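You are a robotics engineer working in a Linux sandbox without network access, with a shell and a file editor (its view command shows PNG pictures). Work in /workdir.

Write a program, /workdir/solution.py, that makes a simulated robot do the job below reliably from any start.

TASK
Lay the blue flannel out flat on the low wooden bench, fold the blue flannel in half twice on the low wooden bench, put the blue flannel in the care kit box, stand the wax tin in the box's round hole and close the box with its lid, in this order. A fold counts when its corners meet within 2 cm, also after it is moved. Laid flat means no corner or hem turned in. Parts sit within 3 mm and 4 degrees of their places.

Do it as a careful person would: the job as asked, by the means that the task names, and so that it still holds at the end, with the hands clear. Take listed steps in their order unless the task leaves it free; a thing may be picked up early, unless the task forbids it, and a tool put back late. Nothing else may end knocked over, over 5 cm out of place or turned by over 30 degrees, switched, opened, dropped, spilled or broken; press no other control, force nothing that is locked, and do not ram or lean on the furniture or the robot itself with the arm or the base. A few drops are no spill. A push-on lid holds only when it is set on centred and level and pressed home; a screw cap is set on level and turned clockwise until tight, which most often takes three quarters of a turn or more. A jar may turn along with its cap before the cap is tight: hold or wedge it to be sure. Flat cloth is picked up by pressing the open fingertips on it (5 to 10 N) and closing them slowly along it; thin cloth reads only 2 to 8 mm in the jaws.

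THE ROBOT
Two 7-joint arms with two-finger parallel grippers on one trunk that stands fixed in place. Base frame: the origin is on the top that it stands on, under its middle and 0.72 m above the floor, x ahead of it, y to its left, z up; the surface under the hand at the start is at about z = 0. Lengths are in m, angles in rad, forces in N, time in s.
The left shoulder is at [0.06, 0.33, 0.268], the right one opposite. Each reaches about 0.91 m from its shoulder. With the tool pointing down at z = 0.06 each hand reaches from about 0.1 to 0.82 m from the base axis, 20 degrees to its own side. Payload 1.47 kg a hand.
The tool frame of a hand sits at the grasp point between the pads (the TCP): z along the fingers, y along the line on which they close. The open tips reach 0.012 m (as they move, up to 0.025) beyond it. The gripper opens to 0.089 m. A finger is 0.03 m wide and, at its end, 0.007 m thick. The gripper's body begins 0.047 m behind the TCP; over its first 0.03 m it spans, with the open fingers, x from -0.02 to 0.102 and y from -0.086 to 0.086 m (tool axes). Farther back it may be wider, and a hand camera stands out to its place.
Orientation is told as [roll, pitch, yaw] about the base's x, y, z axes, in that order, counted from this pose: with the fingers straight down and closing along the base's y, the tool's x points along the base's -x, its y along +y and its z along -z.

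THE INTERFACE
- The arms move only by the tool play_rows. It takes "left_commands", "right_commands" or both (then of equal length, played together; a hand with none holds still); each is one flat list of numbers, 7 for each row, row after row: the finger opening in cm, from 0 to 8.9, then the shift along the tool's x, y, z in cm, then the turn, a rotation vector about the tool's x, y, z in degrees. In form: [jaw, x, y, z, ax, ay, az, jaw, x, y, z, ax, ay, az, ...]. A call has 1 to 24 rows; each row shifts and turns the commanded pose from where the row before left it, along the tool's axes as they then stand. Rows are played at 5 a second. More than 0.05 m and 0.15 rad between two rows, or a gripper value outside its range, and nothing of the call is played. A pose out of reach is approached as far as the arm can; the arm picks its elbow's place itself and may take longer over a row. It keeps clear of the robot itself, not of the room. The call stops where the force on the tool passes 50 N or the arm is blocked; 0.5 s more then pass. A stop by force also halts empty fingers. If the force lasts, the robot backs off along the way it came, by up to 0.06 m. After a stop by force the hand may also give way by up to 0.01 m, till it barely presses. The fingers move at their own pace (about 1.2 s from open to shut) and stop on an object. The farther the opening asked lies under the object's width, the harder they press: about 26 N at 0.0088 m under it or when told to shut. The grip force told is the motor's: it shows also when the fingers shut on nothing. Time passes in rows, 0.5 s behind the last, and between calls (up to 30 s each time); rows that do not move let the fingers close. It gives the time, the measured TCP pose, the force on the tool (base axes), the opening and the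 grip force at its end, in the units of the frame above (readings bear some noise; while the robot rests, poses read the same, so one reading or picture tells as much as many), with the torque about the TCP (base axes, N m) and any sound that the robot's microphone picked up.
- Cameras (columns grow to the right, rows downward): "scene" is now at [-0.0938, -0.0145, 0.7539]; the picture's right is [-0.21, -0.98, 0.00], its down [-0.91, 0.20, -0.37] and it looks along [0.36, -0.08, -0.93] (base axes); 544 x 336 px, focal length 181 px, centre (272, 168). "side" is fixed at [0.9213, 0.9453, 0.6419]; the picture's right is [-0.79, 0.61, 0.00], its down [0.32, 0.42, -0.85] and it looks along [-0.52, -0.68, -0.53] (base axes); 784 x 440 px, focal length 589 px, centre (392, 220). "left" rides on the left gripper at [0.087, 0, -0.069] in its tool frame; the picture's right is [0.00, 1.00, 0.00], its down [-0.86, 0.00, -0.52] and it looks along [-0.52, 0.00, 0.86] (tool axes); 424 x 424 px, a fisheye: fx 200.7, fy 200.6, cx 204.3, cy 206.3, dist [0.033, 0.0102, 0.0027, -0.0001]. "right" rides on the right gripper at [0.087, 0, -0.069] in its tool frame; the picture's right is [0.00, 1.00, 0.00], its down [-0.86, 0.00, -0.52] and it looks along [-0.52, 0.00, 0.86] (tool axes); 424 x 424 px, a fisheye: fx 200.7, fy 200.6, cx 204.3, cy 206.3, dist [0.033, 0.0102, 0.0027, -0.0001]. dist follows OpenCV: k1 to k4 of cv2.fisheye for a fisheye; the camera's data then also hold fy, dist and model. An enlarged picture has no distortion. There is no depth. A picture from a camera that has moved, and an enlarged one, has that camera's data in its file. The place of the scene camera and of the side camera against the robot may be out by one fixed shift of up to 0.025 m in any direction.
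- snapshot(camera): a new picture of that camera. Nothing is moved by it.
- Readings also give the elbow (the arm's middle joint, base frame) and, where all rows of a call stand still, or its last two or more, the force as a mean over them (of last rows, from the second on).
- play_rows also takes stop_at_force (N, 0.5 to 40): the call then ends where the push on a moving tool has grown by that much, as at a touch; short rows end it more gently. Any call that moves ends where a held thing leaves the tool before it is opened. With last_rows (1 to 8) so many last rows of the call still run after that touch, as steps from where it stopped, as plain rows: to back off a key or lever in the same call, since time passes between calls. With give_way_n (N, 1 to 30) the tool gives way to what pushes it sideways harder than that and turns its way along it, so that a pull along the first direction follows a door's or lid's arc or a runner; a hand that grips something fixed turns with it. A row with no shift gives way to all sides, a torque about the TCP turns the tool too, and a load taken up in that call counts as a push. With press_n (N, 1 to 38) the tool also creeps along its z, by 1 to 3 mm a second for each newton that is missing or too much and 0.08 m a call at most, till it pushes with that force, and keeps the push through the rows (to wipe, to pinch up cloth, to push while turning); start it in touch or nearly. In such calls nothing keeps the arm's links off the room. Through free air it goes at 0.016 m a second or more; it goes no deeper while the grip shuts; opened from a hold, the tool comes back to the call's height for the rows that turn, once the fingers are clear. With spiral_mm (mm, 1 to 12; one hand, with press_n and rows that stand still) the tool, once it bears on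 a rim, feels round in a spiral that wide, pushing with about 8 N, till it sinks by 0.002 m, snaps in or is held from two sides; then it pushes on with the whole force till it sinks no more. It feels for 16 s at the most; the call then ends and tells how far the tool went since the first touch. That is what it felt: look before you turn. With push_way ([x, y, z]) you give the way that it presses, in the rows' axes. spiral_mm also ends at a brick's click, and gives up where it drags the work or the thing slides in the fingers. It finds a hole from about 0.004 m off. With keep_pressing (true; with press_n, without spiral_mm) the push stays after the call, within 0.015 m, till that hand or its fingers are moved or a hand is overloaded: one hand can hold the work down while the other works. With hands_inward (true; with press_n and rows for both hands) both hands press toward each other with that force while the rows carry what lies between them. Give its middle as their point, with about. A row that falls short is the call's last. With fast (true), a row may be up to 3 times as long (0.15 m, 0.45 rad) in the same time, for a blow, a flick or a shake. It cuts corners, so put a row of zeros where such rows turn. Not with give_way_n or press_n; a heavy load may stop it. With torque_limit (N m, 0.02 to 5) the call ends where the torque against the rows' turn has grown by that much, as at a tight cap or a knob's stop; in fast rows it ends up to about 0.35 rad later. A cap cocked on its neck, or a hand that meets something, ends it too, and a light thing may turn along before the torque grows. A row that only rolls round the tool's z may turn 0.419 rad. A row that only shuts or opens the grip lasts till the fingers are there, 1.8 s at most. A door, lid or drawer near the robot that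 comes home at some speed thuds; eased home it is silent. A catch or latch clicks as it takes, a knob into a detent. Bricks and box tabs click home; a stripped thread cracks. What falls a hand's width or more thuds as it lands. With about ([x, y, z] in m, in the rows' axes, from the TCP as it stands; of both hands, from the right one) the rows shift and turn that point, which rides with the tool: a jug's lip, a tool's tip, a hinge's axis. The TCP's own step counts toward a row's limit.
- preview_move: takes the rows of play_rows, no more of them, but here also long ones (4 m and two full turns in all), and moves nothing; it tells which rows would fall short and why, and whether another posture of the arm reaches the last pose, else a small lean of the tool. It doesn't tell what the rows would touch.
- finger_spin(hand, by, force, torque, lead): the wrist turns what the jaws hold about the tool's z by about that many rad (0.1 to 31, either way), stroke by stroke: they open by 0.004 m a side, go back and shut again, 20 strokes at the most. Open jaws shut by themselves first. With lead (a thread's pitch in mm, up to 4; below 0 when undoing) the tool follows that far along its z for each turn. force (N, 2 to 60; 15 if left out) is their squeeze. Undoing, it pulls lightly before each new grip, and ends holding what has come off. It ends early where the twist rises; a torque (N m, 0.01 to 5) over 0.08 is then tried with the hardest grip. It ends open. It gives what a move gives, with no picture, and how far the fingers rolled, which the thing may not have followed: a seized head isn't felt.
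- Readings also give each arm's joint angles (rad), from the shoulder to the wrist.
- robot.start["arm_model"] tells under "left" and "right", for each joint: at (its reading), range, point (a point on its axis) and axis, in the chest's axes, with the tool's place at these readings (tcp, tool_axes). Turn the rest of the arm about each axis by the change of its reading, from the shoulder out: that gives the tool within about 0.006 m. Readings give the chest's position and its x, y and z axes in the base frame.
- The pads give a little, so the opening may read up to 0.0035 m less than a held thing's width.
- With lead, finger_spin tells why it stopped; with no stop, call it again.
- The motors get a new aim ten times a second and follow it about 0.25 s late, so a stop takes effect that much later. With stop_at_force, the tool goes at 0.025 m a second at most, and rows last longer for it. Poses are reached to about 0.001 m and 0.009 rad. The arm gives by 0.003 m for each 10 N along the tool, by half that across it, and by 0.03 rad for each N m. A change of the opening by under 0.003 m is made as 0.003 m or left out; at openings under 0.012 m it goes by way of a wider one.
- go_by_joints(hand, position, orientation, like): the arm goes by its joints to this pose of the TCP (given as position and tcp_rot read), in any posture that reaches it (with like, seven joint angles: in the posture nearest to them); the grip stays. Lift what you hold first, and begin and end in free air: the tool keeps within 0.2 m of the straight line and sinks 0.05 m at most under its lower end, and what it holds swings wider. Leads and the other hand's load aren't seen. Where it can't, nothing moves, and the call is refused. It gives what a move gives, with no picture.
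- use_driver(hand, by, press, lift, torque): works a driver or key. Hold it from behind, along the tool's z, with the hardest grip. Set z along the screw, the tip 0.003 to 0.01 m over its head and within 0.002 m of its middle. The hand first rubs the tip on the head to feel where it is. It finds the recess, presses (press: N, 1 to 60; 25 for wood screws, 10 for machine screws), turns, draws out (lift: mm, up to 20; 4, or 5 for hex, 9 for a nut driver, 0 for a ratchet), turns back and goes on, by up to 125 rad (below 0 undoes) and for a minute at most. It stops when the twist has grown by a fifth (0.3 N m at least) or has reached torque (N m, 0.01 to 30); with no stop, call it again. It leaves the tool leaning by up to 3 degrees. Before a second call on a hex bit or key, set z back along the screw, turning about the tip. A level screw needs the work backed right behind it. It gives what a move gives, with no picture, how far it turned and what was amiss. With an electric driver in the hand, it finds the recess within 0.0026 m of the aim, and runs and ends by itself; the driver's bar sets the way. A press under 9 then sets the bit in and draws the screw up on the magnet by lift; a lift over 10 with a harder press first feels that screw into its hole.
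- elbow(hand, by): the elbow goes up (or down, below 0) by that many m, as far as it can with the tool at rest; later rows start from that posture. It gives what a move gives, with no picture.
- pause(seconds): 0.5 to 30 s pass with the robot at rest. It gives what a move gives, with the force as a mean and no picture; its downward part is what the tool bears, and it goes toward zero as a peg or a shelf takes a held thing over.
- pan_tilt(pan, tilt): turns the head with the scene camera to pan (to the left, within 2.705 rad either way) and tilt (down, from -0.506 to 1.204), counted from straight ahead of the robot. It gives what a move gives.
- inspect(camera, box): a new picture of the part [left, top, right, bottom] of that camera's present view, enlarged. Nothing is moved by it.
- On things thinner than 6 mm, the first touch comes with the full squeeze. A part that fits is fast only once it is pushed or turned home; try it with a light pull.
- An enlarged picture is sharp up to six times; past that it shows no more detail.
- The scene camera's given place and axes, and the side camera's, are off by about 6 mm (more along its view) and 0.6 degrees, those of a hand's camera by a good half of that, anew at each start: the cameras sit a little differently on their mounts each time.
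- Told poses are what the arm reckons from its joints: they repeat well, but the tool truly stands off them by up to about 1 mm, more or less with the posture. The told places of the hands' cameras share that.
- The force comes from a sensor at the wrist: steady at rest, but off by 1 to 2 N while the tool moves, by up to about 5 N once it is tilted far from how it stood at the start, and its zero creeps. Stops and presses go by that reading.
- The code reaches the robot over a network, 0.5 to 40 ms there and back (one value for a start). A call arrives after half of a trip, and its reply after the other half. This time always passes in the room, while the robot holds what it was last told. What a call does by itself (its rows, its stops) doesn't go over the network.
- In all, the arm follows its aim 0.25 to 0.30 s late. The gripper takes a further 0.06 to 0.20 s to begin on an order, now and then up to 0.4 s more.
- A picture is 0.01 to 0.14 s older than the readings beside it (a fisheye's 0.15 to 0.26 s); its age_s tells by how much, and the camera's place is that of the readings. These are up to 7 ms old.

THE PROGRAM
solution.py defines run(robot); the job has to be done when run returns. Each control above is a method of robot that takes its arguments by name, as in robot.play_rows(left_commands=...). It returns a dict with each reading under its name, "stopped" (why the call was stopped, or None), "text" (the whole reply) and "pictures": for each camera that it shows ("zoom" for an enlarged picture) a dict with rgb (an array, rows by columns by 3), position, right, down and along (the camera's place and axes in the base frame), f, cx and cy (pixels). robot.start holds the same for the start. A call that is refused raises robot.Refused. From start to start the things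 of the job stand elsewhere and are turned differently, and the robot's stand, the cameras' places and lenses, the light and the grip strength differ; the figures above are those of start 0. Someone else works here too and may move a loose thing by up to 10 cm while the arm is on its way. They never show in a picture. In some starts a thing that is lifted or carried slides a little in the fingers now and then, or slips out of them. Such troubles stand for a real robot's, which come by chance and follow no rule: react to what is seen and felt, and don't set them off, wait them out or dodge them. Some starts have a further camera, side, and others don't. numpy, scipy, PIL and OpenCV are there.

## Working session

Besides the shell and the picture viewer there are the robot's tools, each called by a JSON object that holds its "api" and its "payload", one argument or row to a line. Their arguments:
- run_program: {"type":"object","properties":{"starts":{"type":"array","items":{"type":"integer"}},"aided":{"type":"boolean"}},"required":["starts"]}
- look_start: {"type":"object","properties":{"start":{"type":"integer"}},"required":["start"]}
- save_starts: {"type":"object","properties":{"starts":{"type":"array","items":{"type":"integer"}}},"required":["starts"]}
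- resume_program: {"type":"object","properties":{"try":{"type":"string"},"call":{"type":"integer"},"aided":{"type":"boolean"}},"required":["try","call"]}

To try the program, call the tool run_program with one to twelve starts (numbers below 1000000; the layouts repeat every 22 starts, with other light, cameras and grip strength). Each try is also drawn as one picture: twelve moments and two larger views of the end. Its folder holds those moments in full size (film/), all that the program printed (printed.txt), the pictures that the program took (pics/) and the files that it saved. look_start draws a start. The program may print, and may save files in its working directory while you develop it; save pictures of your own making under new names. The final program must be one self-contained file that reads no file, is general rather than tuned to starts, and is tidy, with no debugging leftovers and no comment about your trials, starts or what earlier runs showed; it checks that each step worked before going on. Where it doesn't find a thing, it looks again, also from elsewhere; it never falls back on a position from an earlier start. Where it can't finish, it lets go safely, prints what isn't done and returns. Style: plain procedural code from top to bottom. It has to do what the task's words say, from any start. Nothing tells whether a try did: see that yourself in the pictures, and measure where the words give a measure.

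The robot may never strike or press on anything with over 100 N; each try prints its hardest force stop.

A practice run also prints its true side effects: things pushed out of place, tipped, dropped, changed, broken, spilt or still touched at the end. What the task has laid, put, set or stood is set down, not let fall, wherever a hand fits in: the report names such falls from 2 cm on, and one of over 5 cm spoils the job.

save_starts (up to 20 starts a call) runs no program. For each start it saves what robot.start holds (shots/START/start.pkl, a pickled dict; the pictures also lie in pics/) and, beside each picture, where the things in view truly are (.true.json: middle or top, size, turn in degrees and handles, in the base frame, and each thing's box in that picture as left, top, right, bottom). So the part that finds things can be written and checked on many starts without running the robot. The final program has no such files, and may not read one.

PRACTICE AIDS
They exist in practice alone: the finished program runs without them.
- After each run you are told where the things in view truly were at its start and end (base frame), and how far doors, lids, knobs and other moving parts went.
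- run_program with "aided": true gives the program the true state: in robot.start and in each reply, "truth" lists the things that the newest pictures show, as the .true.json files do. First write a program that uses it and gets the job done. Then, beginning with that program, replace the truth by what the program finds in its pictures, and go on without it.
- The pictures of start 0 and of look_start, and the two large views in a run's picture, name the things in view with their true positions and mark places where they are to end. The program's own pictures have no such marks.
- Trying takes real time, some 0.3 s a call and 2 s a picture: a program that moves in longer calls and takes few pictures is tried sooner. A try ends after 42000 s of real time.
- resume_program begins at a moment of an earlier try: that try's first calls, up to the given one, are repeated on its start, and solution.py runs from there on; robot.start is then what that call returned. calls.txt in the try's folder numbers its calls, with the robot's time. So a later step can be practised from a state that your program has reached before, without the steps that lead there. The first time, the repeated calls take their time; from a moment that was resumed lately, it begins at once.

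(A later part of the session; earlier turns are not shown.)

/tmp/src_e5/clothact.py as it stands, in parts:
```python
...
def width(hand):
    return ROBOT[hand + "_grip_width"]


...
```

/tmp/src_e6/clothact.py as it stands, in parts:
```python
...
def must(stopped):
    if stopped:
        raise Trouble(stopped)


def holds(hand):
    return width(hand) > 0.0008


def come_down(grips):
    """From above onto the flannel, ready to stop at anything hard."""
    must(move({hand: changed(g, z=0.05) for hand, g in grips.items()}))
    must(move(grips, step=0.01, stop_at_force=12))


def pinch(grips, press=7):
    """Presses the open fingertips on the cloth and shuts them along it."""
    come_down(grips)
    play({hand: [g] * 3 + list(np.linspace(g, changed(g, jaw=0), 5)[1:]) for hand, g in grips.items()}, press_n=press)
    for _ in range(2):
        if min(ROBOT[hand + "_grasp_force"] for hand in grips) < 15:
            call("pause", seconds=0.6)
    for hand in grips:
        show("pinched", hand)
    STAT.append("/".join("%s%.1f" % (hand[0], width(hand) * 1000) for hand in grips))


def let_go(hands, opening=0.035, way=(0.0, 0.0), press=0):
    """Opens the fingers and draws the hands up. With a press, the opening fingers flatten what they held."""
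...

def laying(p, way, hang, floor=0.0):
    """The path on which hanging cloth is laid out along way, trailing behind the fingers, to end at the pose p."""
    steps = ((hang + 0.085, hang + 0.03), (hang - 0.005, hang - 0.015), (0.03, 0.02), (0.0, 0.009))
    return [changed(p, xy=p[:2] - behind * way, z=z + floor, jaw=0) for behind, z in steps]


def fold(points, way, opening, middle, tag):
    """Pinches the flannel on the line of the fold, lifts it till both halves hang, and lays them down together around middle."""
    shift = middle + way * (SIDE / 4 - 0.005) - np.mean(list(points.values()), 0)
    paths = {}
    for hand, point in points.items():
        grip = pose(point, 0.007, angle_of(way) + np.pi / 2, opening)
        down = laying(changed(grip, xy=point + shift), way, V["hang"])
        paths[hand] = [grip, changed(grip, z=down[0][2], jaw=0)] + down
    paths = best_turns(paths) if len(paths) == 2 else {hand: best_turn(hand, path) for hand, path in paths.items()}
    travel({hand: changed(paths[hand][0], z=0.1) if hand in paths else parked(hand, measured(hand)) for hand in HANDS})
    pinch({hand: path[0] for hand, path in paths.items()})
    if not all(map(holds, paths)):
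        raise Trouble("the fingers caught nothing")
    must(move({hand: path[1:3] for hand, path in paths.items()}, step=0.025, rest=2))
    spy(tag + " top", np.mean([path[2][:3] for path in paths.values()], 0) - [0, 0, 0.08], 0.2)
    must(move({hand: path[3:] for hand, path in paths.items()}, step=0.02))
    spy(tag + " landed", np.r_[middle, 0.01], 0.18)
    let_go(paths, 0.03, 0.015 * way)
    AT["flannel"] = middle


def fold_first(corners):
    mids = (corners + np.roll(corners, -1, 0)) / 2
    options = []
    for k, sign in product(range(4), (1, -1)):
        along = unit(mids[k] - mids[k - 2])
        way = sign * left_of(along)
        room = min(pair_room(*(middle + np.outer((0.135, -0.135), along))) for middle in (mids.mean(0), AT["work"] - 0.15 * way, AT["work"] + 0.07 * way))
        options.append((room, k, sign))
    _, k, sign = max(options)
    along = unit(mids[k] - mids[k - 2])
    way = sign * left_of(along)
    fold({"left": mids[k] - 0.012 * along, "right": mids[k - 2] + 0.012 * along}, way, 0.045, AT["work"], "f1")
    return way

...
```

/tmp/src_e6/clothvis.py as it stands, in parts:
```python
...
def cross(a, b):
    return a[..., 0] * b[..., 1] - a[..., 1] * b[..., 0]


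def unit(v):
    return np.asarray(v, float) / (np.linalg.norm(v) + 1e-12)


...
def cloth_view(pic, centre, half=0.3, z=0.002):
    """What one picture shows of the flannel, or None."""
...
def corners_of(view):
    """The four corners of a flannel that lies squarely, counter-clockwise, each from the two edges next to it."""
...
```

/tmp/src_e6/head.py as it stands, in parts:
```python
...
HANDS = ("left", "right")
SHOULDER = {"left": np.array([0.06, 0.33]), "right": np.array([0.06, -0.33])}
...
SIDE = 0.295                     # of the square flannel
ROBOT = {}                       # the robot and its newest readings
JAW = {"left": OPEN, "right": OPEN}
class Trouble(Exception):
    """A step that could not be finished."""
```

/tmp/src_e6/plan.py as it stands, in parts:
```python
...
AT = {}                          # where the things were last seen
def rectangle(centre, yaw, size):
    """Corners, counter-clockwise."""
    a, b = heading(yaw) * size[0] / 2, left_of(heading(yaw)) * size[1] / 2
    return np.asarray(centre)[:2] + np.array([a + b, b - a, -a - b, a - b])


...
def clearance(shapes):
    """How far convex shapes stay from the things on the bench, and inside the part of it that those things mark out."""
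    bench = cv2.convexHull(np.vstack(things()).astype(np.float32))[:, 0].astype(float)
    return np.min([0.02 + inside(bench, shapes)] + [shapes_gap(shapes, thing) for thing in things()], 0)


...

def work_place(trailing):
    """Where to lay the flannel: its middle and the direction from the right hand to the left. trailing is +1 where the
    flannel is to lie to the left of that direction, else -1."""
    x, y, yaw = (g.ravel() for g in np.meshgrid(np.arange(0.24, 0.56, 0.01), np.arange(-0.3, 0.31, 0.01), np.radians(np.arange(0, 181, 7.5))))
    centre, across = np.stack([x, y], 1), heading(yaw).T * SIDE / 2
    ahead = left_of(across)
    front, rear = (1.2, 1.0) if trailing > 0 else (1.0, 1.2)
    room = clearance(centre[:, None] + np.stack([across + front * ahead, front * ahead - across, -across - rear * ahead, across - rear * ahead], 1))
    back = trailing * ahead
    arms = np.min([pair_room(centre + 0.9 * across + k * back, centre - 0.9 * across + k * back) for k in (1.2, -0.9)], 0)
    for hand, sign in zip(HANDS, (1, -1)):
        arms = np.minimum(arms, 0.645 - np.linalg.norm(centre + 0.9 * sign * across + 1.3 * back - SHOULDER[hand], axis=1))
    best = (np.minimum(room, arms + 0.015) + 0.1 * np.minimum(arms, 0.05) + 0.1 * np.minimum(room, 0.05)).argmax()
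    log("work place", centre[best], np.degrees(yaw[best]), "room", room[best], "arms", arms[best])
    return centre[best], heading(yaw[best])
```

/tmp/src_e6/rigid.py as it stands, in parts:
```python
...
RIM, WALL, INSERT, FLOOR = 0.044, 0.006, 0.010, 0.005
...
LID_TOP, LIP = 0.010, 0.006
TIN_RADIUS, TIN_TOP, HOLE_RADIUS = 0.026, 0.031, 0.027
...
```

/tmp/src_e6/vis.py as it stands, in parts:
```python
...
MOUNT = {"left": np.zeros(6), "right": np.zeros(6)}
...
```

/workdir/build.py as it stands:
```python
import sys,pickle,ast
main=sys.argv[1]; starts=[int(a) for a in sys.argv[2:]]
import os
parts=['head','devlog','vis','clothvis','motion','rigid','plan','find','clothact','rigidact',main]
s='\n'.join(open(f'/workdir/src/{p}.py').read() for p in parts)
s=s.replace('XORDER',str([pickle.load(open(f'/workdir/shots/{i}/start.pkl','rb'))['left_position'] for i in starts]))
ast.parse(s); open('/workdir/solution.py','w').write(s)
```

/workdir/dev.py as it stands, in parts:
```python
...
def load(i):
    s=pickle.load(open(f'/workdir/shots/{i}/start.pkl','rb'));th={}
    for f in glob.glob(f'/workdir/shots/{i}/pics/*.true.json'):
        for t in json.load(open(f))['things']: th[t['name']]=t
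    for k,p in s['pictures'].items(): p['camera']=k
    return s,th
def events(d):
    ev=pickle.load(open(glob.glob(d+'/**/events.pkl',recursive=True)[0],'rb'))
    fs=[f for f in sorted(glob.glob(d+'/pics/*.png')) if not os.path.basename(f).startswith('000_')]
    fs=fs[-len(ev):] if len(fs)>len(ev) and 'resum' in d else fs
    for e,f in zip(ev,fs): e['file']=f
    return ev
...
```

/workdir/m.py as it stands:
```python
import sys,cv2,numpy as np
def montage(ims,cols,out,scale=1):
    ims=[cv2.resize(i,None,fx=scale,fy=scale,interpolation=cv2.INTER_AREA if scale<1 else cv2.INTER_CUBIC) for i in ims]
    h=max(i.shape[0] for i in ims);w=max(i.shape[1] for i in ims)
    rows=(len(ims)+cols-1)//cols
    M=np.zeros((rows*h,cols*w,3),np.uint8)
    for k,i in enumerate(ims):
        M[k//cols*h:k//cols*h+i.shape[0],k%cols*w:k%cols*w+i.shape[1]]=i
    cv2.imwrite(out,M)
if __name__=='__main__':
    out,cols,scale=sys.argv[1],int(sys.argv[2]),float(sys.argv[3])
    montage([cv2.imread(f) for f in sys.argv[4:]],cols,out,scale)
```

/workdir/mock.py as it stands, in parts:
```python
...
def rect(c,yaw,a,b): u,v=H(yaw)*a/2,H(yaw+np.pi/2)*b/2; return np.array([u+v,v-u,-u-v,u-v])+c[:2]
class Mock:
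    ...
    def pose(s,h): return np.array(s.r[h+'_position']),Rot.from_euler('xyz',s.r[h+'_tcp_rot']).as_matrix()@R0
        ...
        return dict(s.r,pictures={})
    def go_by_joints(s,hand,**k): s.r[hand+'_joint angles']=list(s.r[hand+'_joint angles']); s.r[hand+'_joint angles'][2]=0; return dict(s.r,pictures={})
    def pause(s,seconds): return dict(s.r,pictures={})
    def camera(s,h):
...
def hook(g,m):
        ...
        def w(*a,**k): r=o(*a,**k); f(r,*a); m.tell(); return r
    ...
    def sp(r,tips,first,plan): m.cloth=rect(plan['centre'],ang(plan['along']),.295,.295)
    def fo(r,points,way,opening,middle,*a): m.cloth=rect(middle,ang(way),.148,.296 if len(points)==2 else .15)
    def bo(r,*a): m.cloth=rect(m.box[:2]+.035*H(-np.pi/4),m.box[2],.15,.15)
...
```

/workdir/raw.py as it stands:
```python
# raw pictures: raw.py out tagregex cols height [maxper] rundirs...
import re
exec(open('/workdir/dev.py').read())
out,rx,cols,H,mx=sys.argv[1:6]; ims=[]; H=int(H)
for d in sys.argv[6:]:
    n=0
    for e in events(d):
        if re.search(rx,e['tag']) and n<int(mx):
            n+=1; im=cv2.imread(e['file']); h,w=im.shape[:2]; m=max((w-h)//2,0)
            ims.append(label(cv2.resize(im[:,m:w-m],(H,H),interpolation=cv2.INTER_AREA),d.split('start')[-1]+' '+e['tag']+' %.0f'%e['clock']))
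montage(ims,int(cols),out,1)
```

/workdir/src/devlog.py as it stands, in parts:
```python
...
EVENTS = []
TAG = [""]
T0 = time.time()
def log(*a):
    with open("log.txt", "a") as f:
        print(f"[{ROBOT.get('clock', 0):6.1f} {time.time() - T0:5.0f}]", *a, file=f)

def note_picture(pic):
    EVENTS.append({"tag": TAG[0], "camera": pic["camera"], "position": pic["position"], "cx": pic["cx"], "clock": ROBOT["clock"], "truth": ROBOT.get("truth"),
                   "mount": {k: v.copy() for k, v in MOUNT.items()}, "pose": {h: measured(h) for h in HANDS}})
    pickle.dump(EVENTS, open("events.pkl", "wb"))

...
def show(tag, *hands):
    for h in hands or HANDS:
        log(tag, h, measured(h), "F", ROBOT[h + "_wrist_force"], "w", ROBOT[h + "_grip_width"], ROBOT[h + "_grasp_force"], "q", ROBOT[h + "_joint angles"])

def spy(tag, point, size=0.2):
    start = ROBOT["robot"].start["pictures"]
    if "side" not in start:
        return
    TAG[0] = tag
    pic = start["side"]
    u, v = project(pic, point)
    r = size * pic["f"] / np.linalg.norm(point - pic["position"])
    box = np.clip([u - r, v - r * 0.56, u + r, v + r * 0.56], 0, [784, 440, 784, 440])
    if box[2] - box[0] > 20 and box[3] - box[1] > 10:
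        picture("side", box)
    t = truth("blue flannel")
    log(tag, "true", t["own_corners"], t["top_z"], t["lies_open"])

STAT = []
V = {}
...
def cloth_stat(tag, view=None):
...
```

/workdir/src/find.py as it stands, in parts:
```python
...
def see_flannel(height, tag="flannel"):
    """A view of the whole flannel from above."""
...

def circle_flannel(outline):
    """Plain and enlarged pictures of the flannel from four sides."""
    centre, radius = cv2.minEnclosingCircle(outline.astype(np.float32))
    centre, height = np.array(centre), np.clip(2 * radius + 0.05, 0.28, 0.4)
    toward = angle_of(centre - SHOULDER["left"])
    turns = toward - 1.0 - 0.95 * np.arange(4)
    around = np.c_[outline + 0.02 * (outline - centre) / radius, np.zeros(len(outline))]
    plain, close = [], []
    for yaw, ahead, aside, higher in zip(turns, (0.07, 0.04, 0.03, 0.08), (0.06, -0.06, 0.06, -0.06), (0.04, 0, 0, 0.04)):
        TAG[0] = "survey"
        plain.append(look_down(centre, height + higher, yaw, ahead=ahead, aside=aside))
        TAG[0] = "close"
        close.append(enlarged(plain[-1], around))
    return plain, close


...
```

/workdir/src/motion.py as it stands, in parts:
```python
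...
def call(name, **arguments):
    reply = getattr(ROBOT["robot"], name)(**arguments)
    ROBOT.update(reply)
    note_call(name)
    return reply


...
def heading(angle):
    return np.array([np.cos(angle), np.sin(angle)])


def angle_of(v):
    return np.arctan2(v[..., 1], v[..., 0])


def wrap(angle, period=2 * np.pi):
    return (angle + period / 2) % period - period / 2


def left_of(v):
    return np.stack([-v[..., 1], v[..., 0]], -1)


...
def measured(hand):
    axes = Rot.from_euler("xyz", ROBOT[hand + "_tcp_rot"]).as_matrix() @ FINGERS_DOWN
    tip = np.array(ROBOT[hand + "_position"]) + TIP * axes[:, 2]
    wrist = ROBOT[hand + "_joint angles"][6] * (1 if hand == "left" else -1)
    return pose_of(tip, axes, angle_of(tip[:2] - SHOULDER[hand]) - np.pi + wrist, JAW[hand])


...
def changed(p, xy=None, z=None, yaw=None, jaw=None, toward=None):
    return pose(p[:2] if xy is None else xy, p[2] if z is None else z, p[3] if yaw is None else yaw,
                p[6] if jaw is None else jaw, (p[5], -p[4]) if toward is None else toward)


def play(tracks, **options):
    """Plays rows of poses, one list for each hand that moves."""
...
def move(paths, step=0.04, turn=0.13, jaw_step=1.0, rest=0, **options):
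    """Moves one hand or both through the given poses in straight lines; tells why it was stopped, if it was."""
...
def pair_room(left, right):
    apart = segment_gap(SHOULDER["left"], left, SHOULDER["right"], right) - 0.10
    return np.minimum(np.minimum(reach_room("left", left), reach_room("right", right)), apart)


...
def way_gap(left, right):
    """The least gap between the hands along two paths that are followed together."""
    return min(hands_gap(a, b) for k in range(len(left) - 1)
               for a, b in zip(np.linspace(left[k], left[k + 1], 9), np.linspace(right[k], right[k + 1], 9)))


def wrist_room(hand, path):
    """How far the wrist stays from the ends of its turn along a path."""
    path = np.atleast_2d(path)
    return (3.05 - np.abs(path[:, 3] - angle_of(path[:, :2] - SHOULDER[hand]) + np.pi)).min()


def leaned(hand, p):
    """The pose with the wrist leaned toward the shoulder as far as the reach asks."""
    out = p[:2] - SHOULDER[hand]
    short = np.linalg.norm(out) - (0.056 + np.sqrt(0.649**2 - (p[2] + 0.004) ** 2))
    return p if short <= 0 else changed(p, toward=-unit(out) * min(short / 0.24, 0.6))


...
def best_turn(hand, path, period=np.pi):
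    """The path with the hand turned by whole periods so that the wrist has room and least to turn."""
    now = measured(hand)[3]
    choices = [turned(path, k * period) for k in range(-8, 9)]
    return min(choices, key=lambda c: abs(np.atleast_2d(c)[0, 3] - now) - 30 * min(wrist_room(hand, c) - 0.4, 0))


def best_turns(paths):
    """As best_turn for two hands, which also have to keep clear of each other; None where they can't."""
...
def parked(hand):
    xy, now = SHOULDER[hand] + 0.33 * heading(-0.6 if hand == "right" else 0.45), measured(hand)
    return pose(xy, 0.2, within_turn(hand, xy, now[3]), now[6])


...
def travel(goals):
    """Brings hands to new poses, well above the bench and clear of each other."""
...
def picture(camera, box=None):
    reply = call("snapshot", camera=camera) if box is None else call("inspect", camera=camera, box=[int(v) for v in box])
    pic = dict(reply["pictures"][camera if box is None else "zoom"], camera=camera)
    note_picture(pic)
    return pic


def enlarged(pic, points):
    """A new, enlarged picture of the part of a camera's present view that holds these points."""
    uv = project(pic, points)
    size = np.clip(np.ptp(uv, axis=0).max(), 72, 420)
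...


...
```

View /tmp/a.png

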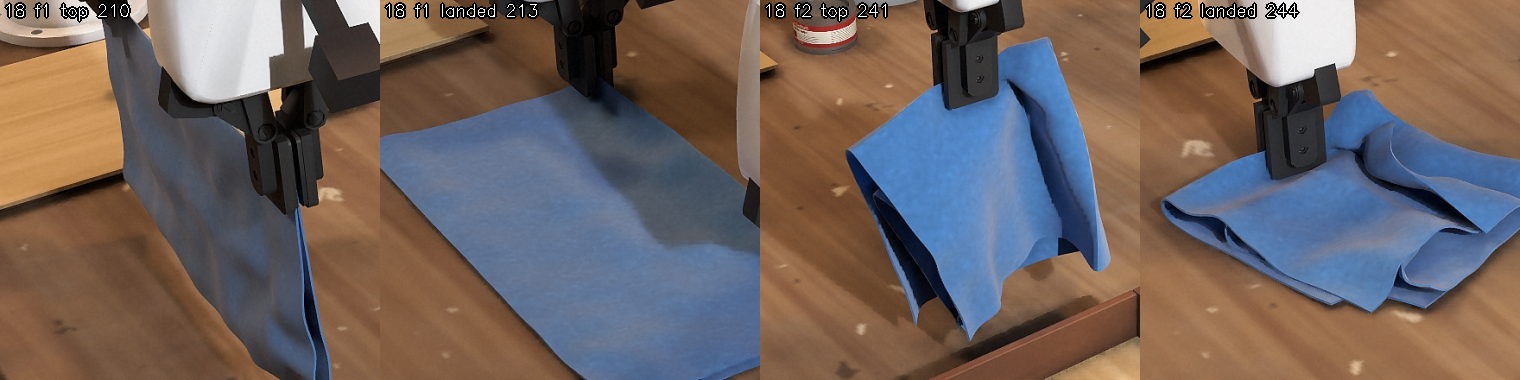

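```bash
cd /workdir && python3 - <<'E'
s=open('src/clothact.py').read()
i=s.index('def laying(')
head=s[:i]
head=head.replace('''    must(move({hand: changed(g, z=0.05) for hand, g in grips.items()}))
    must(move(grips, step=0.01, stop_at_force=12))
''','''    must(move({hand: changed(g, z=0.05) for hand, g in grips.items()}, jaw_step=0.02))
    must(move(grips, step=0.01, stop_at_force=12))
''')
head=head.replace('''def pinch(grips, press=7):
    """Presses the open fingertips on the cloth and shuts them along it."""
    come_down(grips)
    play({hand: [g] * 3 + list(np.linspace(g, changed(g, jaw=0), 5)[1:]) for hand, g in grips.items()}, press_n=press)
    for _ in range(2):
        if min(ROBOT[hand + "_grasp_force"] for hand in grips) < 15:
            call("pause", seconds=0.6)
    for hand in grips:
        show("pinched", hand)
    STAT.append("/".join("%s%.1f" % (hand[0], width(hand) * 1000) for hand in grips))
''','''def squeeze(tracks, press):
    """Presses the open fingertips on the cloth and shuts them along it."""
    come_down({hand: track[0] for hand, track in tracks.items()})
    play({hand: track[:1] * 2 + track for hand, track in tracks.items()}, press_n=press)
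    for _ in range(2):
        if min(ROBOT[hand + "_grasp_force"] for hand in tracks) < 15:
            call("pause", seconds=0.6)
    for hand in tracks:
        show("pinched", hand)
    STAT.append("/".join("%s%.1f" % (hand[0], width(hand) * 1000) for hand in tracks))


def pinch(grips, press=7):
    squeeze({hand: list(np.linspace(g, changed(g, jaw=0), 5)) for hand, g in grips.items()}, press)


def scoop(hand, grip, inward, press=7):
    """One finger holds the layers down while the other pushes their edge up against it."""
    jaws = list(np.arange(grip[6], 0.0125, -0.005)) + [0.0, 0.0]
    shut = [0.0] + [grip[6] - max(jaw, 0.007) for jaw in jaws[:-1]]
    squeeze({hand: [changed(grip, xy=grip[:2] + inward * by / 2, jaw=jaw) for jaw, by in zip(jaws, shut)]}, press)
''')
tail='''def laying(p, way, hang, floor=0.0):
    """The path on which hanging cloth is laid out along way, trailing behind the fingers, to end at the pose p."""
    steps = ((hang + 0.085, hang + 0.03), (hang - 0.005, hang - 0.015), (0.03, 0.02), (0.0, 0.009))
    return [changed(p, xy=p[:2] - behind * way, z=z + floor, jaw=0) for behind, z in steps]


def leave_crease(hands, way):
    """Opens the front fingers and draws the hands away forward, so that the crease lies down."""
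    ends = {hand: changed(measured(hand), xy=measured(hand)[:2] + 0.012 * way, jaw=0.03) for hand in hands}
    move({hand: [changed(measured(hand), jaw=0.015), p] for hand, p in ends.items()}, step=0.006, rest=1)
    move({hand: [changed(p, xy=p[:2] + 0.012 * way, z=p[2] + 0.025), leaned(hand, changed(p, xy=p[:2] + 0.015 * way, z=0.1))]
          for hand, p in ends.items()}, step=[0.012, 0.04])


def carried(p, pivot, to, turn):
    """A pose after the flannel has been turned about the pivot and brought with it to another place."""
    spin = Rot.from_euler("z", turn).as_matrix()[:2, :2]
    return np.r_[to + spin @ (p[:2] - pivot), p[2], p[3] + turn, spin @ p[4:6], p[6]]


def fold(grips, middle, way, floor, tag):
    """Pinches the flannel on the line of the fold, lifts it till both halves hang, and lays them down together around middle."""
    pivot, across = (grips["left"][:2] + grips["right"][:2]) / 2, grips["left"][:2] - grips["right"][:2]
    turn = wrap(angle_of(left_of(way)) - angle_of(across), np.pi)
    paths = {}
    for hand, grip in grips.items():
        down = laying(carried(grip, pivot, middle + way * (SIDE / 4 - 0.008), turn), way, 0.136, floor)
        top = changed(grip, z=down[0][2], jaw=0)
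        paths[hand] = [grip, top, carried(top, pivot, (pivot + middle - 0.155 * way) / 2, turn / 2)] + down
    paths = best_turns(paths)
    if paths is None:
        raise Trouble("the hands have no room to fold")
    log(tag, "paths", paths, way_gap(paths["left"], paths["right"]))
    travel({hand: changed(path[0], z=0.1) for hand, path in paths.items()})
    pinch({hand: path[0] for hand, path in paths.items()}, V[tag + "press"])
    spy(tag + " pinched", np.r_[pivot, 0.02], 0.17)
    if not all(map(holds, HANDS)):
        raise Trouble("the fingers caught nothing")
    must(move({hand: path[1:4] for hand, path in paths.items()}, step=0.025, rest=2))
    show("lifted")
    spy(tag + " top", np.mean([path[3][:3] for path in paths.values()], 0) - [0, 0, 0.08], 0.2)
    must(move({hand: path[4:] for hand, path in paths.items()}, step=0.02))
    spy(tag + " landed", np.r_[middle, 0.01], 0.18)
    leave_crease(HANDS, way)
    AT["flannel"] = middle


def fold_first(corners):
    """Folds the flannel so that the lower half stands out a little, for the second fold to take hold of. Returns the way
    from the open hems to the crease."""
    mids = (corners + np.roll(corners, -1, 0)) / 2
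    k = max(range(4), key=lambda k: pair_room(mids[k], mids[k - 2]))
    along = unit(mids[k] - mids[k - 2])
    middle, way, side = strip_place(along)
    behind = -V["bias1"] * side * left_of(along)
    fold({hand: pose(mid + behind - sign * 0.012 * along, 0.007, angle_of(along), 0.045)
          for hand, mid, sign in zip(HANDS, (mids[k], mids[k - 2]), (1, -1))}, middle, way, 0.0, "f1")
    return way


def edge_toward(view, corners, out):
    """The middle of the side of the folded flannel that faces about this way, on its very edge, and the side's normal."""
    sides = np.roll(corners, -1, 0) - corners
    k = cross(out, sides / np.linalg.norm(sides, axis=1)[:, None]).argmax()
    mid, out = corners[k] + sides[k] / 2, -left_of(unit(sides[k]))
    d = view["outline"] - mid
    near = (np.abs(cross(out, d)) < 0.02) & (np.abs(d @ out) < 0.04)
    return mid + out * np.median(d[near] @ out), out


def fold_second(view, crease_way):
    """Folds the doubled flannel. The hands lean outward, so that the pads' outer corners bear on the crease and on the lower hem."""
    corners = corners_of(view)
    crease, hem = (edge_toward(view, corners, sign * crease_way)[0] for sign in (1, -1))
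    middle = (crease + hem) / 2
    ends = sorted([(crease, V["crease in"]), (hem, V["hem in"])], key=lambda end: -end[0][1])
    across = unit(ends[0][0] - ends[1][0])
    way = max((left_of(across), -left_of(across)), key=lambda way: second_room(middle, across, way))
    log("second", crease, hem, way)
    grips = {hand: pose(edge - sign * (0.0132 + inset) * across - V["bias2"] * way, 0.0105, angle_of(-sign * across), V["open2"], V["lean2"] * sign * across)
             for hand, (edge, inset), sign in zip(HANDS, ends, (1, -1))}
    fold(grips, middle, way, 0.004, "f2")
    return way


def into_box(view, crease_way):
    """Takes the folded flannel by the middle of its last crease and lays it on the felt."""
    crease, out = edge_toward(view, corners_of(view), crease_way)
    grip = pose(crease - (V["inside"] - 0.01) / 2 * out, 0.01, angle_of(out) + np.pi / 2, V["inside"] + 0.01, V["lean3"] * out)
    forward = -left_of(heading(AT["box"][2]))
    end = AT["box"][:2] + forward * (0.035 + V["end"])
    held = changed(grip, xy=crease - (V["inside"] - 0.004) * out, jaw=0, toward=(0, 0))
    options = []
    for turn in wrap(angle_of(forward) - angle_of(out)) + 2 * np.pi * np.arange(-1, 2):
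        down = laying(changed(held, xy=end, yaw=grip[3] + turn), forward, SIDE / 2 - V["inside"], INSERT)
        up = [changed(held, z=0.03), changed(held, xy=held[:2] - 0.05 * out, z=0.11), changed(held, xy=held[:2] - 0.05 * out, z=0.19)]
        path = best_turn("left", [grip] + [leaned("left", p) for p in up + [changed(down[0], z=0.19)] + down])
        options.append((30 * min(wrist_room("left", path), 0.3) - abs(turn), turn, path))
    path = max(options)[2]
    travel({"left": changed(path[0], z=0.1), "right": parked("right")})
    scoop("left", path[0], -out, V["press3"])
    spy("scooped", np.r_[crease - 0.04 * out, 0.02], 0.12)
    if not holds("left"):
        raise Trouble("the fingers caught nothing")
    must(move({"left": path[1:6]}, step=[0.02, 0.02, 0.03, 0.03, 0.02], turn=0.12, rest=2))
    show("over box", "left")
    spy("over box", path[5][:3] - [0, 0, 0.07], 0.18)
    must(move({"left": path[6:]}, step=0.02))
    spy("in box", np.r_[end - 0.05 * forward, 0.03], 0.18)
    leave_crease(["left"], forward)
    AT["flannel"] = end - 0.05 * forward
'''
open('src/clothact.py','w').write(head+tail)

s=open('src/plan.py').read()
s=s.replace('''    x, y, yaw = (g.ravel() for g in np.meshgrid(np.arange(0.24, 0.56, 0.01), np.arange(-0.3, 0.31, 0.01), np.radians(np.arange(0, 181, 7.5))))
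    centre, across = np.stack([x, y], 1), heading(yaw).T * SIDE / 2
''','''    centre, along = places(np.radians(np.arange(0, 181, 7.5)))
    across = along * SIDE / 2
''').replace('''def work_place(''','''def places(yaws):
    """A grid of places in front of the robot, each with all these directions."""
    x, y, yaw = (g.ravel() for g in np.meshgrid(np.arange(0.24, 0.56, 0.01), np.arange(-0.3, 0.31, 0.01), yaws))
    return np.stack([x, y], 1), heading(yaw).T


def work_place(''').replace('''np.degrees(yaw[best])''','along[best]').replace("return centre[best], heading(yaw[best])","return centre[best], along[best]")
s+='''

def second_room(middle, across, way):
    """The room for arms and wrists when the hands, side by side and with their cameras outward, make the second fold."""
    rooms = []
    for k in (-0.16, 0.08):
        left, right = middle + k * way + 0.1 * across, middle + k * way - 0.1 * across
        wrists = np.minimum(np.abs(wrap(angle_of(-across) - angle_of(left - SHOULDER["left"]))),
                            np.abs(wrap(angle_of(across) - angle_of(right - SHOULDER["right"]))))
        rooms.append(np.minimum(pair_room(left, right), 0.15 * (wrists - 0.25)))
    return np.minimum(*rooms)


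def strip_place(along_now):
    """Where to lay the flannel down in its first fold, so that both hands can make the second: its middle, the way to its
    crease, and on which side of the line from the right hand to the left that way lies."""
    centre, along = places(angle_of(along_now) + np.radians(np.arange(-60, 61, 7.5)))
    across = left_of(along) * np.sign(along[:, :1])
    second = np.maximum(second_room(centre, across, along), second_room(centre, across, -along))
    scores = []
    for side in (1, -1):
        way, end = side * left_of(along), along * SIDE / 2
        quad = np.stack([end + 0.1 * way, 0.1 * way - end, -end - 0.14 * way, end - 0.14 * way], 1)[:, ::side]
        first = np.min([pair_room(centre + k * way + 0.92 * end, centre + k * way - 0.92 * end) for k in (-0.16, 0.08)], 0)
        rooms = np.array([clearance(centre[:, None] + quad), first, second])
        scores.append(np.minimum(rooms.min(0), 0.05) + 0.1 * np.minimum(rooms, 0.07).sum(0) + 0.01 * along @ along_now)
    k, best = np.unravel_index(np.argmax(scores), np.shape(scores))
    side = 1 - 2 * k
    log("strip place", centre[best], np.degrees(angle_of(along[best])), side, scores[k][best])
    return centre[best], side * left_of(along[best]), side
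'''
open('src/plan.py','w').write(s)

s=open('src/find.py').read()
s=s.replace('''def circle_flannel(''','''def see_closely(height, tag):
    """As see_flannel, from an enlarged picture."""
    view = see_flannel(height, tag)
    around = view["outline"] + 0.02 * (view["outline"] - view["centre"]) / np.linalg.norm(view["outline"] - view["centre"], axis=1)[:, None]
    TAG[0] = tag + " zoom"
    close = cloth_view(enlarged(view["pic"], np.c_[around, np.zeros(len(around))]), AT["flannel"])
    return close if close and close["whole"] else view


def circle_flannel(''')
open('src/find.py','w').write(s)

s=open('mock.py').read()
s=s.replace('''    def go_by_joints(s,hand,**k): s.r[hand+'_joint angles']=list(s.r[hand+'_joint angles']); s.r[hand+'_joint angles'][2]=0; return dict(s.r,pictures={})
''','''    def go_by_joints(s,hand,position,orientation,like):
        p0,R0_=s.pose(hand); s.r['stopped']=None; s.r[hand+'_joint angles']=list(like); s.r[hand+'_position']=list(position); s.r[hand+'_tcp_rot']=list(orientation); s.r['clock']+=1.5
        p,R=s.pose(hand); sh=np.array([.06,.33 if hand=='left' else -.33]); w=p-0.3*R[:,2]; d=np.linalg.norm([np.linalg.norm(w[:2]-sh)-0.076,w[2]-0.321])
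        if d>0.655 or abs(like[6])>3.05: print('  !! joints out of range',hand,p.round(3),round(d,3),round(like[6],2))
        if hand=='left' and s.held is not None: s.held+=[*(p-p0)[:2],np.arctan2(R[1,0],R[0,0])-np.arctan2(R0_[1,0],R0_[0,0]),(p-p0)[2]]
        return dict(s.r,pictures={})
''')
s=s.replace("def fo(r,points,way,opening,middle,*a): m.cloth=rect(middle,ang(way),.148,.296 if len(points)==2 else .15)",
"def fo(r,grips,middle,way,floor,*a): m.cloth=rect(middle,ang(way),.148,.296 if floor==0 else .15)")
open('mock.py','w').write(s)
E
cat > src/l1.py <<'E'

def free_hands():
    for hand in HANDS:
        if JAW[hand] == 0 and holds(hand):
            move({hand: changed(measured(hand), z=0.008)}, step=0.02, stop_at_force=6)
    let_go(HANDS, 0.05)

def run(robot):
    ROBOT.update(robot.start, robot=robot)
    JAW.update({h: width(h) for h in HANDS})
    MOUNT.update(left=np.array([0.0007, 0, -0.0018, 0.0017, 0.0031, -0.0021]), right=np.array([-0.0024, -0.002, -0.0096, -0.0003, 0.004, -0.002]))
    AT.update(box=np.array([0.686, 0.254, np.pi / 4, RIM, 0, 0]), lid=np.array([0.208, -0.213, np.pi / 4, LID_TOP, 0, 0]), tin=np.array([0.12, -0.018, 0, TIN_TOP, 0, 0]), flannel=np.array([0.429, 0.087]))
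    V.update({"f1press": 7, "f2press": 7, "bias1": 0.0057, "bias2": 0.0025, "crease in": 0.004, "hem in": 0.001, "open2": 0.045, "lean2": 0.22, "inside": 0.035, "lean3": 0.07, "end": 0.045, "press3": 8})
    if hasattr(robot, "cloth"): robot.cloth = rectangle(AT["flannel"], 0.72, (0.295, 0.295)); robot.box[:2] = AT["box"][:2]
    try:
        view = see_closely(0.39, "flat"); log(corners_of(view))
        way = fold_first(corners_of(view))
        view = see_closely(0.33, "fold1"); cloth_stat("fold1"); log(corners_of(view), way)
        way = fold_second(view, way)
        view = see_closely(0.25, "fold2"); cloth_stat("fold2"); log(corners_of(view), way)
        into_box(view, way)
        see_closely(0.27, "boxed"); cloth_stat("boxed")
    except Trouble as e:
        STAT.append(str(e)[:100]); log(traceback.format_exc())
        free_hands()
    print(*STAT, "real", round(time.time() - T0))
E
sed -i 's/start = ROBOT\["robot"\].start\["pictures"\]/start = SIDECAM or ROBOT["robot"].start["pictures"]/; s/^TAG = \[""\]/TAG = [""]\nSIDECAM = {}/' src/devlog.py
python3 - <<'E'
import json
p=json.load(open('/workdir/runs/008_start18/pics/000_side.json')); print(p)
s=open('/workdir/src/l1.py').read()
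s=s.replace('    if hasattr(robot, "cloth")','    SIDECAM["side"] = {k: np.array(v) for k, v in %r.items()}\n    if hasattr(robot, "cloth"): SIDECAM.clear()\n    if hasattr(robot, "cloth")'%{k:p[k] for k in ('position','right','down','along','f','cx','cy')})
open('/workdir/src/l1.py','w').write(s)
E
python3 build.py l1 && time python3 mock.py 18 && cut -c1-260 /tmp/mock18/log.txt
```

```text
{'position': [1.352, 0.3699, 0.5947], 'right': [-0.126, 0.992, 0.0], 'down': [0.4617, 0.0586, -0.8851], 'along': [-0.8781, -0.1115, -0.4654], 'f': 604.4, 'cx': 392.0, 'cy': 220.0, 'age_s': 0.062}
l2.5/r2.5 fold1[148 148 296 296 331 331] o0.99 z10
 l2.5/r2.5 fold2[148 148 150 150 211 211] o0.99 z10
 l2.5 boxed[150 150 150 150 212 212] o0.99 z10
 real 2
18 clock 69
[   3.7     0] [[ 0.2219  0.1015]
 [ 0.4177 -0.1207]
 [ 0.6405  0.0747]
 [ 0.4439  0.298 ]]
[   3.7     1] strip place [0.4  0.08] 18.883652706049848 1 0.0664499554266306
[   3.7     1] f1 paths {'left': array([[ 0.5369,  0.1741,  0.007 , -2.4193,  0.    ,  0.    ,  0.045 ],
       [ 0.5369,  0.1741,  0.166 , -2.4193,  0.    ,  0.    ,  0.    ],
       [ 0.5602,  0.0771,  0.166 , -2.6157,  0.    ,  0.    ,  0.    ],
       [ 0.5791, -0.0228,  0.166 , -2.812 ,  0.    ,  0.    ,  0.    ],
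       [ 0.55  ,  0.0623,  0.121 , -2.812 ,  0.    ,  0.    ,  0.    ],
       [ 0.5173,  0.1579,  0.02  , -2.812 ,  0.    ,  0.    ,  0.    ],
       [ 0.5076,  0.1863,  0.009 , -2.812 ,  0.    ,  0.    ,  0.    ]]), 'right': array([[ 0.3326, -0.006 ,  0.007 , -2.4193,  0.    ,  0.    ,  0.045 ],
       [ 0.3326, -0.006 ,  0.166 , -2.4193,  0.    ,  0.    ,  0.    ],
       [ 0.3247, -0.0597,  0.166 , -2.6157,  0.    ,  0.    ,  0.    ],
       [ 0.3214, -0.111 ,  0.166 , -2.812 ,  0.    ,  0.    ,  0.    ],
       [ 0.2923, -0.0258,  0.121 , -2.812 ,  0.    ,  0.    ,  0.    ],
       [ 0.2596,  0.0697,  0.02  , -2.812 ,  0.    ,  0.    ,  0.    ],
       [ 0.2499,  0.0981,  0.009 , -2.812 ,  0.    ,  0.    ,  0.    ]])} 0.09223861056180561
[  11.2     1] pinched left [ 0.5369  0.1741  0.007  -2.4193  0.     -0.      0.    ] F [0.1, 0.1, 0.3] w 0.0025 25 q [np.float64(0.3158907408624841), 0.1, 0, 2.1, 0, 0.9, np.float64(1.038171737084915)]
[  11.2     1] pinched right [ 0.3326 -0.006   0.007  -2.4193  0.     -0.      0.    ] F [0.1, 0.2, -0.1] w 0.0025 25 q [np.float64(0.8714473161485302), 0.1, 0, 2.1, 0, 0.9, np.float64(0.14916631992609952)]
[  15.3     1] lifted left [ 0.5791 -0.0228  0.166  -2.812   0.     -0.      0.    ] F [0.1, 0.1, 0.3] w 0.0025 25 q [np.float64(0.3158907408624841), 0.1, 0, 2.1, 0, 0.9, np.float64(0.9265337983667196)]
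[  15.3     1] lifted right [ 0.3214 -0.111   0.166  -2.812   0.     -0.      0.    ] F [0.1, 0.2, -0.1] w 0.0025 25 q [np.float64(0.8714473161485302), 0.1, 0, 2.1, 0, 0.9, np.float64(0.36787341703978027)]
[  25.5     1] fold1 true [[0.23601578165747378, 0.10211732656969766, 0.0], [0.2839156077387265, -0.037916978732202344, 0.0], [0.5639842183425265, 0.05788267343030304, 0.0], [0.5160843922612738, 0.19791697873220304, 0.0]] 0.99 0.01
[  25.5     1] [[ 0.2366  0.1006]
 [ 0.285  -0.04  ]
 [ 0.5659  0.0561]
 [ 0.5179  0.1975]] [-0.3236  0.9462]
[  25.5     1] second [0.3773 0.1489] [0.4255 0.0081] [-0.9462 -0.3235]
[  25.5     1] f2 paths {'left': array([[ 0.3853,  0.1335,  0.0105, -1.2414, -0.2082, -0.0712,  0.045 ],
       [ 0.3853,  0.1335,  0.17  , -1.2414, -0.2082, -0.0712,  0.    ],
       [ 0.4572,  0.1588,  0.17  , -1.2414, -0.2082, -0.0712,  0.    ],
       [ 0.5293,  0.1843,  0.17  , -1.2414, -0.2082, -0.0712,  0.    ],
       [ 0.4441,  0.1552,  0.125 , -1.2414, -0.2082, -0.0712,  0.    ],
       [ 0.3486,  0.1225,  0.024 , -1.2414, -0.2082, -0.0712,  0.    ],
       [ 0.3202,  0.1128,  0.013 , -1.2414, -0.2082, -0.0712,  0.    ]]), 'right': array([[ 0.4232,  0.0224,  0.0105, -4.383 ,  0.2082,  0.0712,  0.045 ],
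       [ 0.4232,  0.0224,  0.17  , -4.383 ,  0.2082,  0.0712,  0.    ],
       [ 0.4951,  0.0478,  0.17  , -4.383 ,  0.2082,  0.0712,  0.    ],
       [ 0.5673,  0.0732,  0.17  , -4.383 ,  0.2082,  0.0712,  0.    ],
       [ 0.4821,  0.0441,  0.125 , -4.383 ,  0.2082,  0.0712,  0.    ],
       [ 0.3866,  0.0114,  0.024 , -4.383 ,  0.2082,  0.0712,  0.    ],
       [ 0.3582,  0.0017,  0.013 , -4.383 ,  0.2082,  0.0712,  0.    ]])} 0.05568947819761227
[  32.8     1] pinched left [ 0.3853  0.1335  0.0105 -1.2414 -0.2082 -0.0712  0.    ] F [0.1, 0.1, 0.3] w 0.0025 25 q [np.float64(0.543529524018898), 0.1, 0, 2.1, 0, 0.9, np.float64(2.4437141381230436)]
[  32.8     1] pinched right [ 0.4232  0.0224  0.0105 -4.383   0.2082  0.0712  0.    ] F [0.1, 0.2, -0.1] w 0.0025 25 q [np.float64(0.7702421514659917), 0.1, 0, 2.1, 0, 0.9, np.float64(2.011648781613991)]
[  36.7     1] lifted left [ 0.5293  0.1843  0.17   -1.2414 -0.2082 -0.0712  0.    ] F [0.1, 0.1, 0.3] w 0.0025 25 q [np.float64(0.543529524018898), 0.1, 0, 2.1, 0, 0.9, np.float64(2.20151964309845)]
[  36.7     1] lifted right [ 0.5673  0.0732  0.17   -4.383   0.2082  0.0712  0.    ] F [0.1, 0.2, -0.1] w 0.0025 25 q [np.float64(0.7702421514659917), 0.1, 0, 2.1, 0, 0.9, np.float64(1.9148434706330857)]
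[  46.9     2] fold2 true [[0.35562990222727237, -0.01636818688430952, 0.0], [0.49567344659431556, 0.03150462044005781, 0.0], [0.4471537094412406, 0.17344064513638538, 0.0], [0.3071101650741974, 0.12556783781201805, 0.0]] 0.99 0.01
[  46.9     2] [[ 0.3078  0.1265]
 [ 0.357  -0.0163]
 [ 0.4978  0.032 ]
 [ 0.4488  0.175 ]] [-0.9462 -0.3235]
[  53.5     2] pinched left [ 0.3622  0.0654  0.01   -4.3804  0.0228 -0.0662  0.    ] F [0.1, 0.1, 0.3] w 0.0025 25 q [np.float64(0.7611631127468781), 0.1, 0, 2.1, 0, 0.9, np.float64(-0.5198768674722827)]
[  60.7     2] over box left [ 0.6029  0.3371  0.1525 -2.3562 -0.      0.      0.    ] F [0.1, 0.1, 0.3] w 0.0025 25 q [np.float64(0.7611631127468781), 0.1, 0, 2.1, 0, 0.9, np.float64(0.7683867519002489)]
[  69.0     2] boxed true [[0.7107487373415292, 0.335317279836453, 0.0], [0.6046827201635471, 0.22925126265847084, 0.0], [0.7107487373415292, 0.12318524548048873, 0.0], [0.8168147545195114, 0.22925126265847084, 0.0]] 0.99 0.01
real	0m2.335s
user	0m2.411s
sys	0m0.120s
```

```bash
cd /workdir && python3 - <<'E'
s=open('src/clothact.py').read()
s=s.replace("def laying(p, way, hang, floor=0.0):","def laying(p, way, hang, floor, lead=0.085):").replace("(hang + 0.085, hang + 0.03)","(hang + lead, hang + 0.35 * lead)")
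s=s.replace("SIDE / 2 - V[\"inside\"], INSERT)","SIDE / 2 - V[\"inside\"], INSERT, 0.055)")
open('src/clothact.py','w').write(s)
E
python3 build.py l1 && python3 mock.py 18
```

```text
l2.5/r2.5 fold1[148 148 296 296 331 331] o0.99 z10
 l2.5/r2.5 fold2[148 148 150 150 211 211] o0.99 z10
 l2.5 boxed[150 150 150 150 212 212] o0.99 z10
 real 2
18 clock 69
```

{"api": "resume_program", "payload": {
  "try": "008_start18",
  "call": 110,
  "aided": true
}}

```text
start 18: the program crashed; ended at 189 s after 0 calls; force stops 0; side effects: none; picture: runs/009_start18/film.png
truly, at the start (base frame, m): blue flannel middle [0.408, 0.036, 0.02], its own corners [[0.391, -0.051, 0.009], [0.468, 0.023, 0.003], [0.429, 0.147, 0.001], [0.32, -0.008, 0.003]], 30% lying open; low wooden bench top [0.297, 0.17, 0.0], turned 45.0 degrees; care kit box inside top [0.711, 0.23, 0.005], turned 45.0 degrees; red wax tin middle [0.12, -0.018, 0.016], turned 53.0 degrees; maple box lid middle [0.208, -0.213, 0.018], turned -135.0 degrees
truly, at the end (base frame, m): blue flannel middle [0.429, 0.087, 0.001], its own corners [[0.413, -0.123, 0.001], [0.633, 0.071, 0.004], [0.443, 0.298, 0.001], [0.222, 0.102, 0.007]], 100% lying open; low wooden bench top [0.297, 0.17, 0.0], turned 45.0 degrees; care kit box inside top [0.711, 0.23, 0.005], turned 45.0 degrees; red wax tin middle [0.12, -0.018, 0.016], turned 53.0 degrees; maple box lid middle [0.208, -0.213, 0.018], turned -135.0 degrees
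Traceback (most recent call last):
  File "solution.py", line 1455, in run
    if hasattr(robot, "cloth"): robot.cloth = rectangle(AT["flannel"], 0.72, (0.295, 0.295)); robot.box[:2] = AT["box"][:2]
                                                                                              ~~~~~~~~~^^^^
TypeError: 'function' object does not support item assignment
```

```bash
cd /workdir && sed -i 's/hasattr(robot, "cloth")/type(robot).__name__ == "Mock"/' src/l1.py && python3 build.py l1 && python3 mock.py 18
```

```text
l2.5/r2.5 fold1[148 148 296 296 331 331] o0.99 z10
 l2.5/r2.5 fold2[148 148 150 150 211 211] o0.99 z10
 l2.5 boxed[150 150 150 150 212 212] o0.99 z10
 real 2
18 clock 69
```

{"api": "resume_program", "payload": {
  "try": "008_start18",
  "call": 110,
  "aided": true
}}

```text
start 18: the program ran to its end; ended at 296 s after 60 calls; force stops 0; side effects: none; picture: runs/010_start18/film.png
truly, at the start (base frame, m): blue flannel middle [0.408, 0.036, 0.02], its own corners [[0.391, -0.051, 0.009], [0.468, 0.023, 0.003], [0.429, 0.147, 0.001], [0.32, -0.008, 0.003]], 30% lying open; low wooden bench top [0.297, 0.17, 0.0], turned 45.0 degrees; care kit box inside top [0.711, 0.23, 0.005], turned 45.0 degrees; red wax tin middle [0.12, -0.018, 0.016], turned 53.0 degrees; maple box lid middle [0.208, -0.213, 0.018], turned -135.0 degrees
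truly, at the end (base frame, m): blue flannel middle [0.698, 0.229, 0.011], its own corners [[0.723, 0.333, 0.011], [0.692, 0.324, 0.008], [0.654, 0.319, 0.016], [0.647, 0.308, 0.016]], 29% lying open; low wooden bench top [0.297, 0.17, 0.0], turned 45.0 degrees; care kit box inside top [0.711, 0.23, 0.005], turned 45.0 degrees; red wax tin middle [0.12, -0.018, 0.016], turned 53.0 degrees; maple box lid middle [0.208, -0.213, 0.018], turned -135.0 degrees; care kit box middle [0.686, 0.254, 0.022], turned 45.0 degrees
l2.8/r2.8 fold1[  5   9 292 296 298 302] o0.52 z14
 l4.0/r2.5 fold2[ 9 25 44 50 68 73] o0.30 z29
 l4.0 boxed[13 32 39 48 71 80] o0.29 z34
 real 937
```

```bash
cd /workdir && ls runs/010_start18/pics | tail -22 | tr '\n' ' '; python3 - <<'E'
import re
s=open('/workdir/dev.py').read()
s=s.replace("fs=fs[-len(ev):] if len(fs)>len(ev) and 'resum' in d else fs","fs=fs[-len(ev):] if len(fs)>len(ev) else fs")
open('/workdir/dev.py','w').write(s)
E
python3 raw.py /tmp/a.png "zoom|f1 top|f2|scoop|box$" 4 400 20 runs/010_start18; grep -E "true|pinched|lifted|second|over box" runs/010_start18/log.txt | cut -c1-230
```

```text
161_zoom.json 161_zoom.png 171_zoom.json 171_zoom.png 173_zoom.json 173_zoom.png 175_zoom.json 175_zoom.png 182_left.json 182_left.png 183_zoom.json 183_zoom.png 191_zoom.json 191_zoom.png 194_zoom.json 194_zoom.png 196_zoom.json 196_zoom.png 202_left.json 202_left.png 203_zoom.json 203_zoom.png [ 212.6   126] pinched left [ 0.5364  0.1749  0.0011 -2.419  -0.0054 -0.0075  0.    ] F [0.4, 0.7, 5.7] w 0.0028 9.5 q [0.323, 0.422, -0.009, 2.129, 0.01, 0.581, 1.028]
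[ 212.6   126] pinched right [ 0.3288 -0.0041  0.0017 -2.421   0.005  -0.0102  0.    ] F [-0.9, 1.1, 6.9] w 0.0028 8.3 q [0.749, 0.232, 0.127, 2.435, -0.075, 0.469, 0.218]
[ 212.6   127] f1 pinched true [[0.401, -0.11, 0.001], [0.626, 0.082, 0.003], [0.459, 0.285, 0.001], [0.234, 0.089, 0.005]] 0.023 0.89
[ 217.2   169] lifted left [ 0.58   -0.0234  0.1594 -2.812   0.0044  0.0089  0.    ] F [-0.3, 0.4, -0.6] w 0.0028 8.8 q [0.51, 0.599, 0.122, 1.339, -0.072, 1.22, 0.967]
[ 217.2   169] lifted right [ 0.32   -0.1124  0.1624 -2.813  -0.0057  0.0076  0.    ] F [-0.2, -0.3, 0.1] w 0.0028 8.2 q [0.604, -0.393, 0.087, 2.545, 0.038, 0.998, 0.335]
[ 217.2   170] f1 top true [[0.306, -0.117, 0.03], [0.589, -0.038, 0.029], [0.593, -0.029, 0.025], [0.309, -0.108, 0.028]] 0.176 0.09
[ 221.1   221] f1 landed true [[0.279, -0.033, 0.001], [0.559, 0.063, 0.006], [0.563, 0.069, 0.002], [0.281, -0.028, 0.001]] 0.023 0.5
[ 230.8   270] fold1 true [[0.279, -0.033, 0.001], [0.559, 0.062, 0.007], [0.563, 0.069, 0.002], [0.281, -0.028, 0.001]] 0.52 0.014
[ 230.8   270] second [0.3717 0.1555] [0.4215 0.0138] [-0.9434 -0.3315]
[ 250.6   470] pinched left [ 0.3825  0.137   0.0039 -1.2357 -0.2087 -0.0758  0.    ] F [-0.2, 0.1, 7.5] w 0.004 28.0 q [0.072, 0.073, 0.468, 2.719, 0.527, 0.211, 1.934]
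[ 250.6   470] pinched right [ 0.4195  0.0308  0.0048 -4.3799  0.2165  0.0685  0.    ] F [0.2, 0.2, 5.3] w 0.0025 13.8 q [0.543, 0.412, 0.188, 2.18, 0.291, 0.487, 1.696]
[ 250.6   471] f2 pinched true [[0.297, -0.028, 0.001], [0.546, 0.06, 0.006], [0.551, 0.063, 0.002], [0.296, -0.024, 0.001]] 0.024 0.47
[ 254.6   520] lifted left [ 0.522   0.1939  0.1653 -1.2278 -0.2142 -0.0692  0.    ] F [0.5, -4.0, -0.9] w 0.004 28.2 q [-0.106, -0.003, 0.311, 2.196, 0.262, 0.853, 1.955]
[ 254.6   520] lifted right [ 0.5608  0.0826  0.1659 -4.3697  0.2059  0.0776  0.    ] F [-1.4, 3.5, 0.2] w 0.0025 13.8 q [0.524, 0.604, 0.126, 1.342, 0.155, 1.147, 1.792]
[ 254.6   521] f2 top true [[0.545, 0.07, 0.032], [0.581, 0.08, 0.037], [0.551, 0.105, 0.004], [0.544, 0.107, 0.005]] 0.18 0.08
[ 258.1   565] f2 landed true [[0.465, 0.027, 0.007], [0.482, 0.047, 0.002], [0.495, 0.088, 0.005], [0.491, 0.095, 0.001]] 0.031 0.27
[ 267.3   615] fold2 true [[0.465, 0.027, 0.007], [0.481, 0.046, 0.002], [0.495, 0.088, 0.005], [0.491, 0.095, 0.001]] 0.3 0.029
[ 279.7   725] pinched left [ 0.3463  0.0667  0.0024 -4.3608  0.0181 -0.0754  0.    ] F [-1.9, -1.6, 7.0] w 0.004 10.2 q [0.871, 0.134, -0.106, 2.585, -0.133, 0.384, -0.332]
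[ 279.7   727] scooped true [[0.464, 0.027, 0.009], [0.479, 0.046, 0.002], [0.494, 0.088, 0.004], [0.49, 0.096, 0.001]] 0.028 0.26
[ 287.3   848] over box left [ 0.6243  0.3168  0.137  -2.361   0.0036  0.0063  0.    ] F [-0.2, -0.2, -0.9] w 0.0037 9.0 q [0.4, 0.414, -0.438, 1.733, 0.194, 1.045, 0.675]
[ 287.3   849] over box true [[0.675, 0.357, 0.015], [0.644, 0.362, 0.015], [0.64, 0.325, 0.006], [0.635, 0.314, 0.006]] 0.16 0.11
[ 290.3   899] in box true [[0.722, 0.332, 0.013], [0.693, 0.323, 0.008], [0.654, 0.319, 0.016], [0.647, 0.308, 0.016]] 0.041 0.27
[ 296.4   937] boxed true [[0.723, 0.333, 0.011], [0.692, 0.324, 0.008], [0.654, 0.319, 0.016], [0.647, 0.308, 0.016]] 0.29 0.034
```

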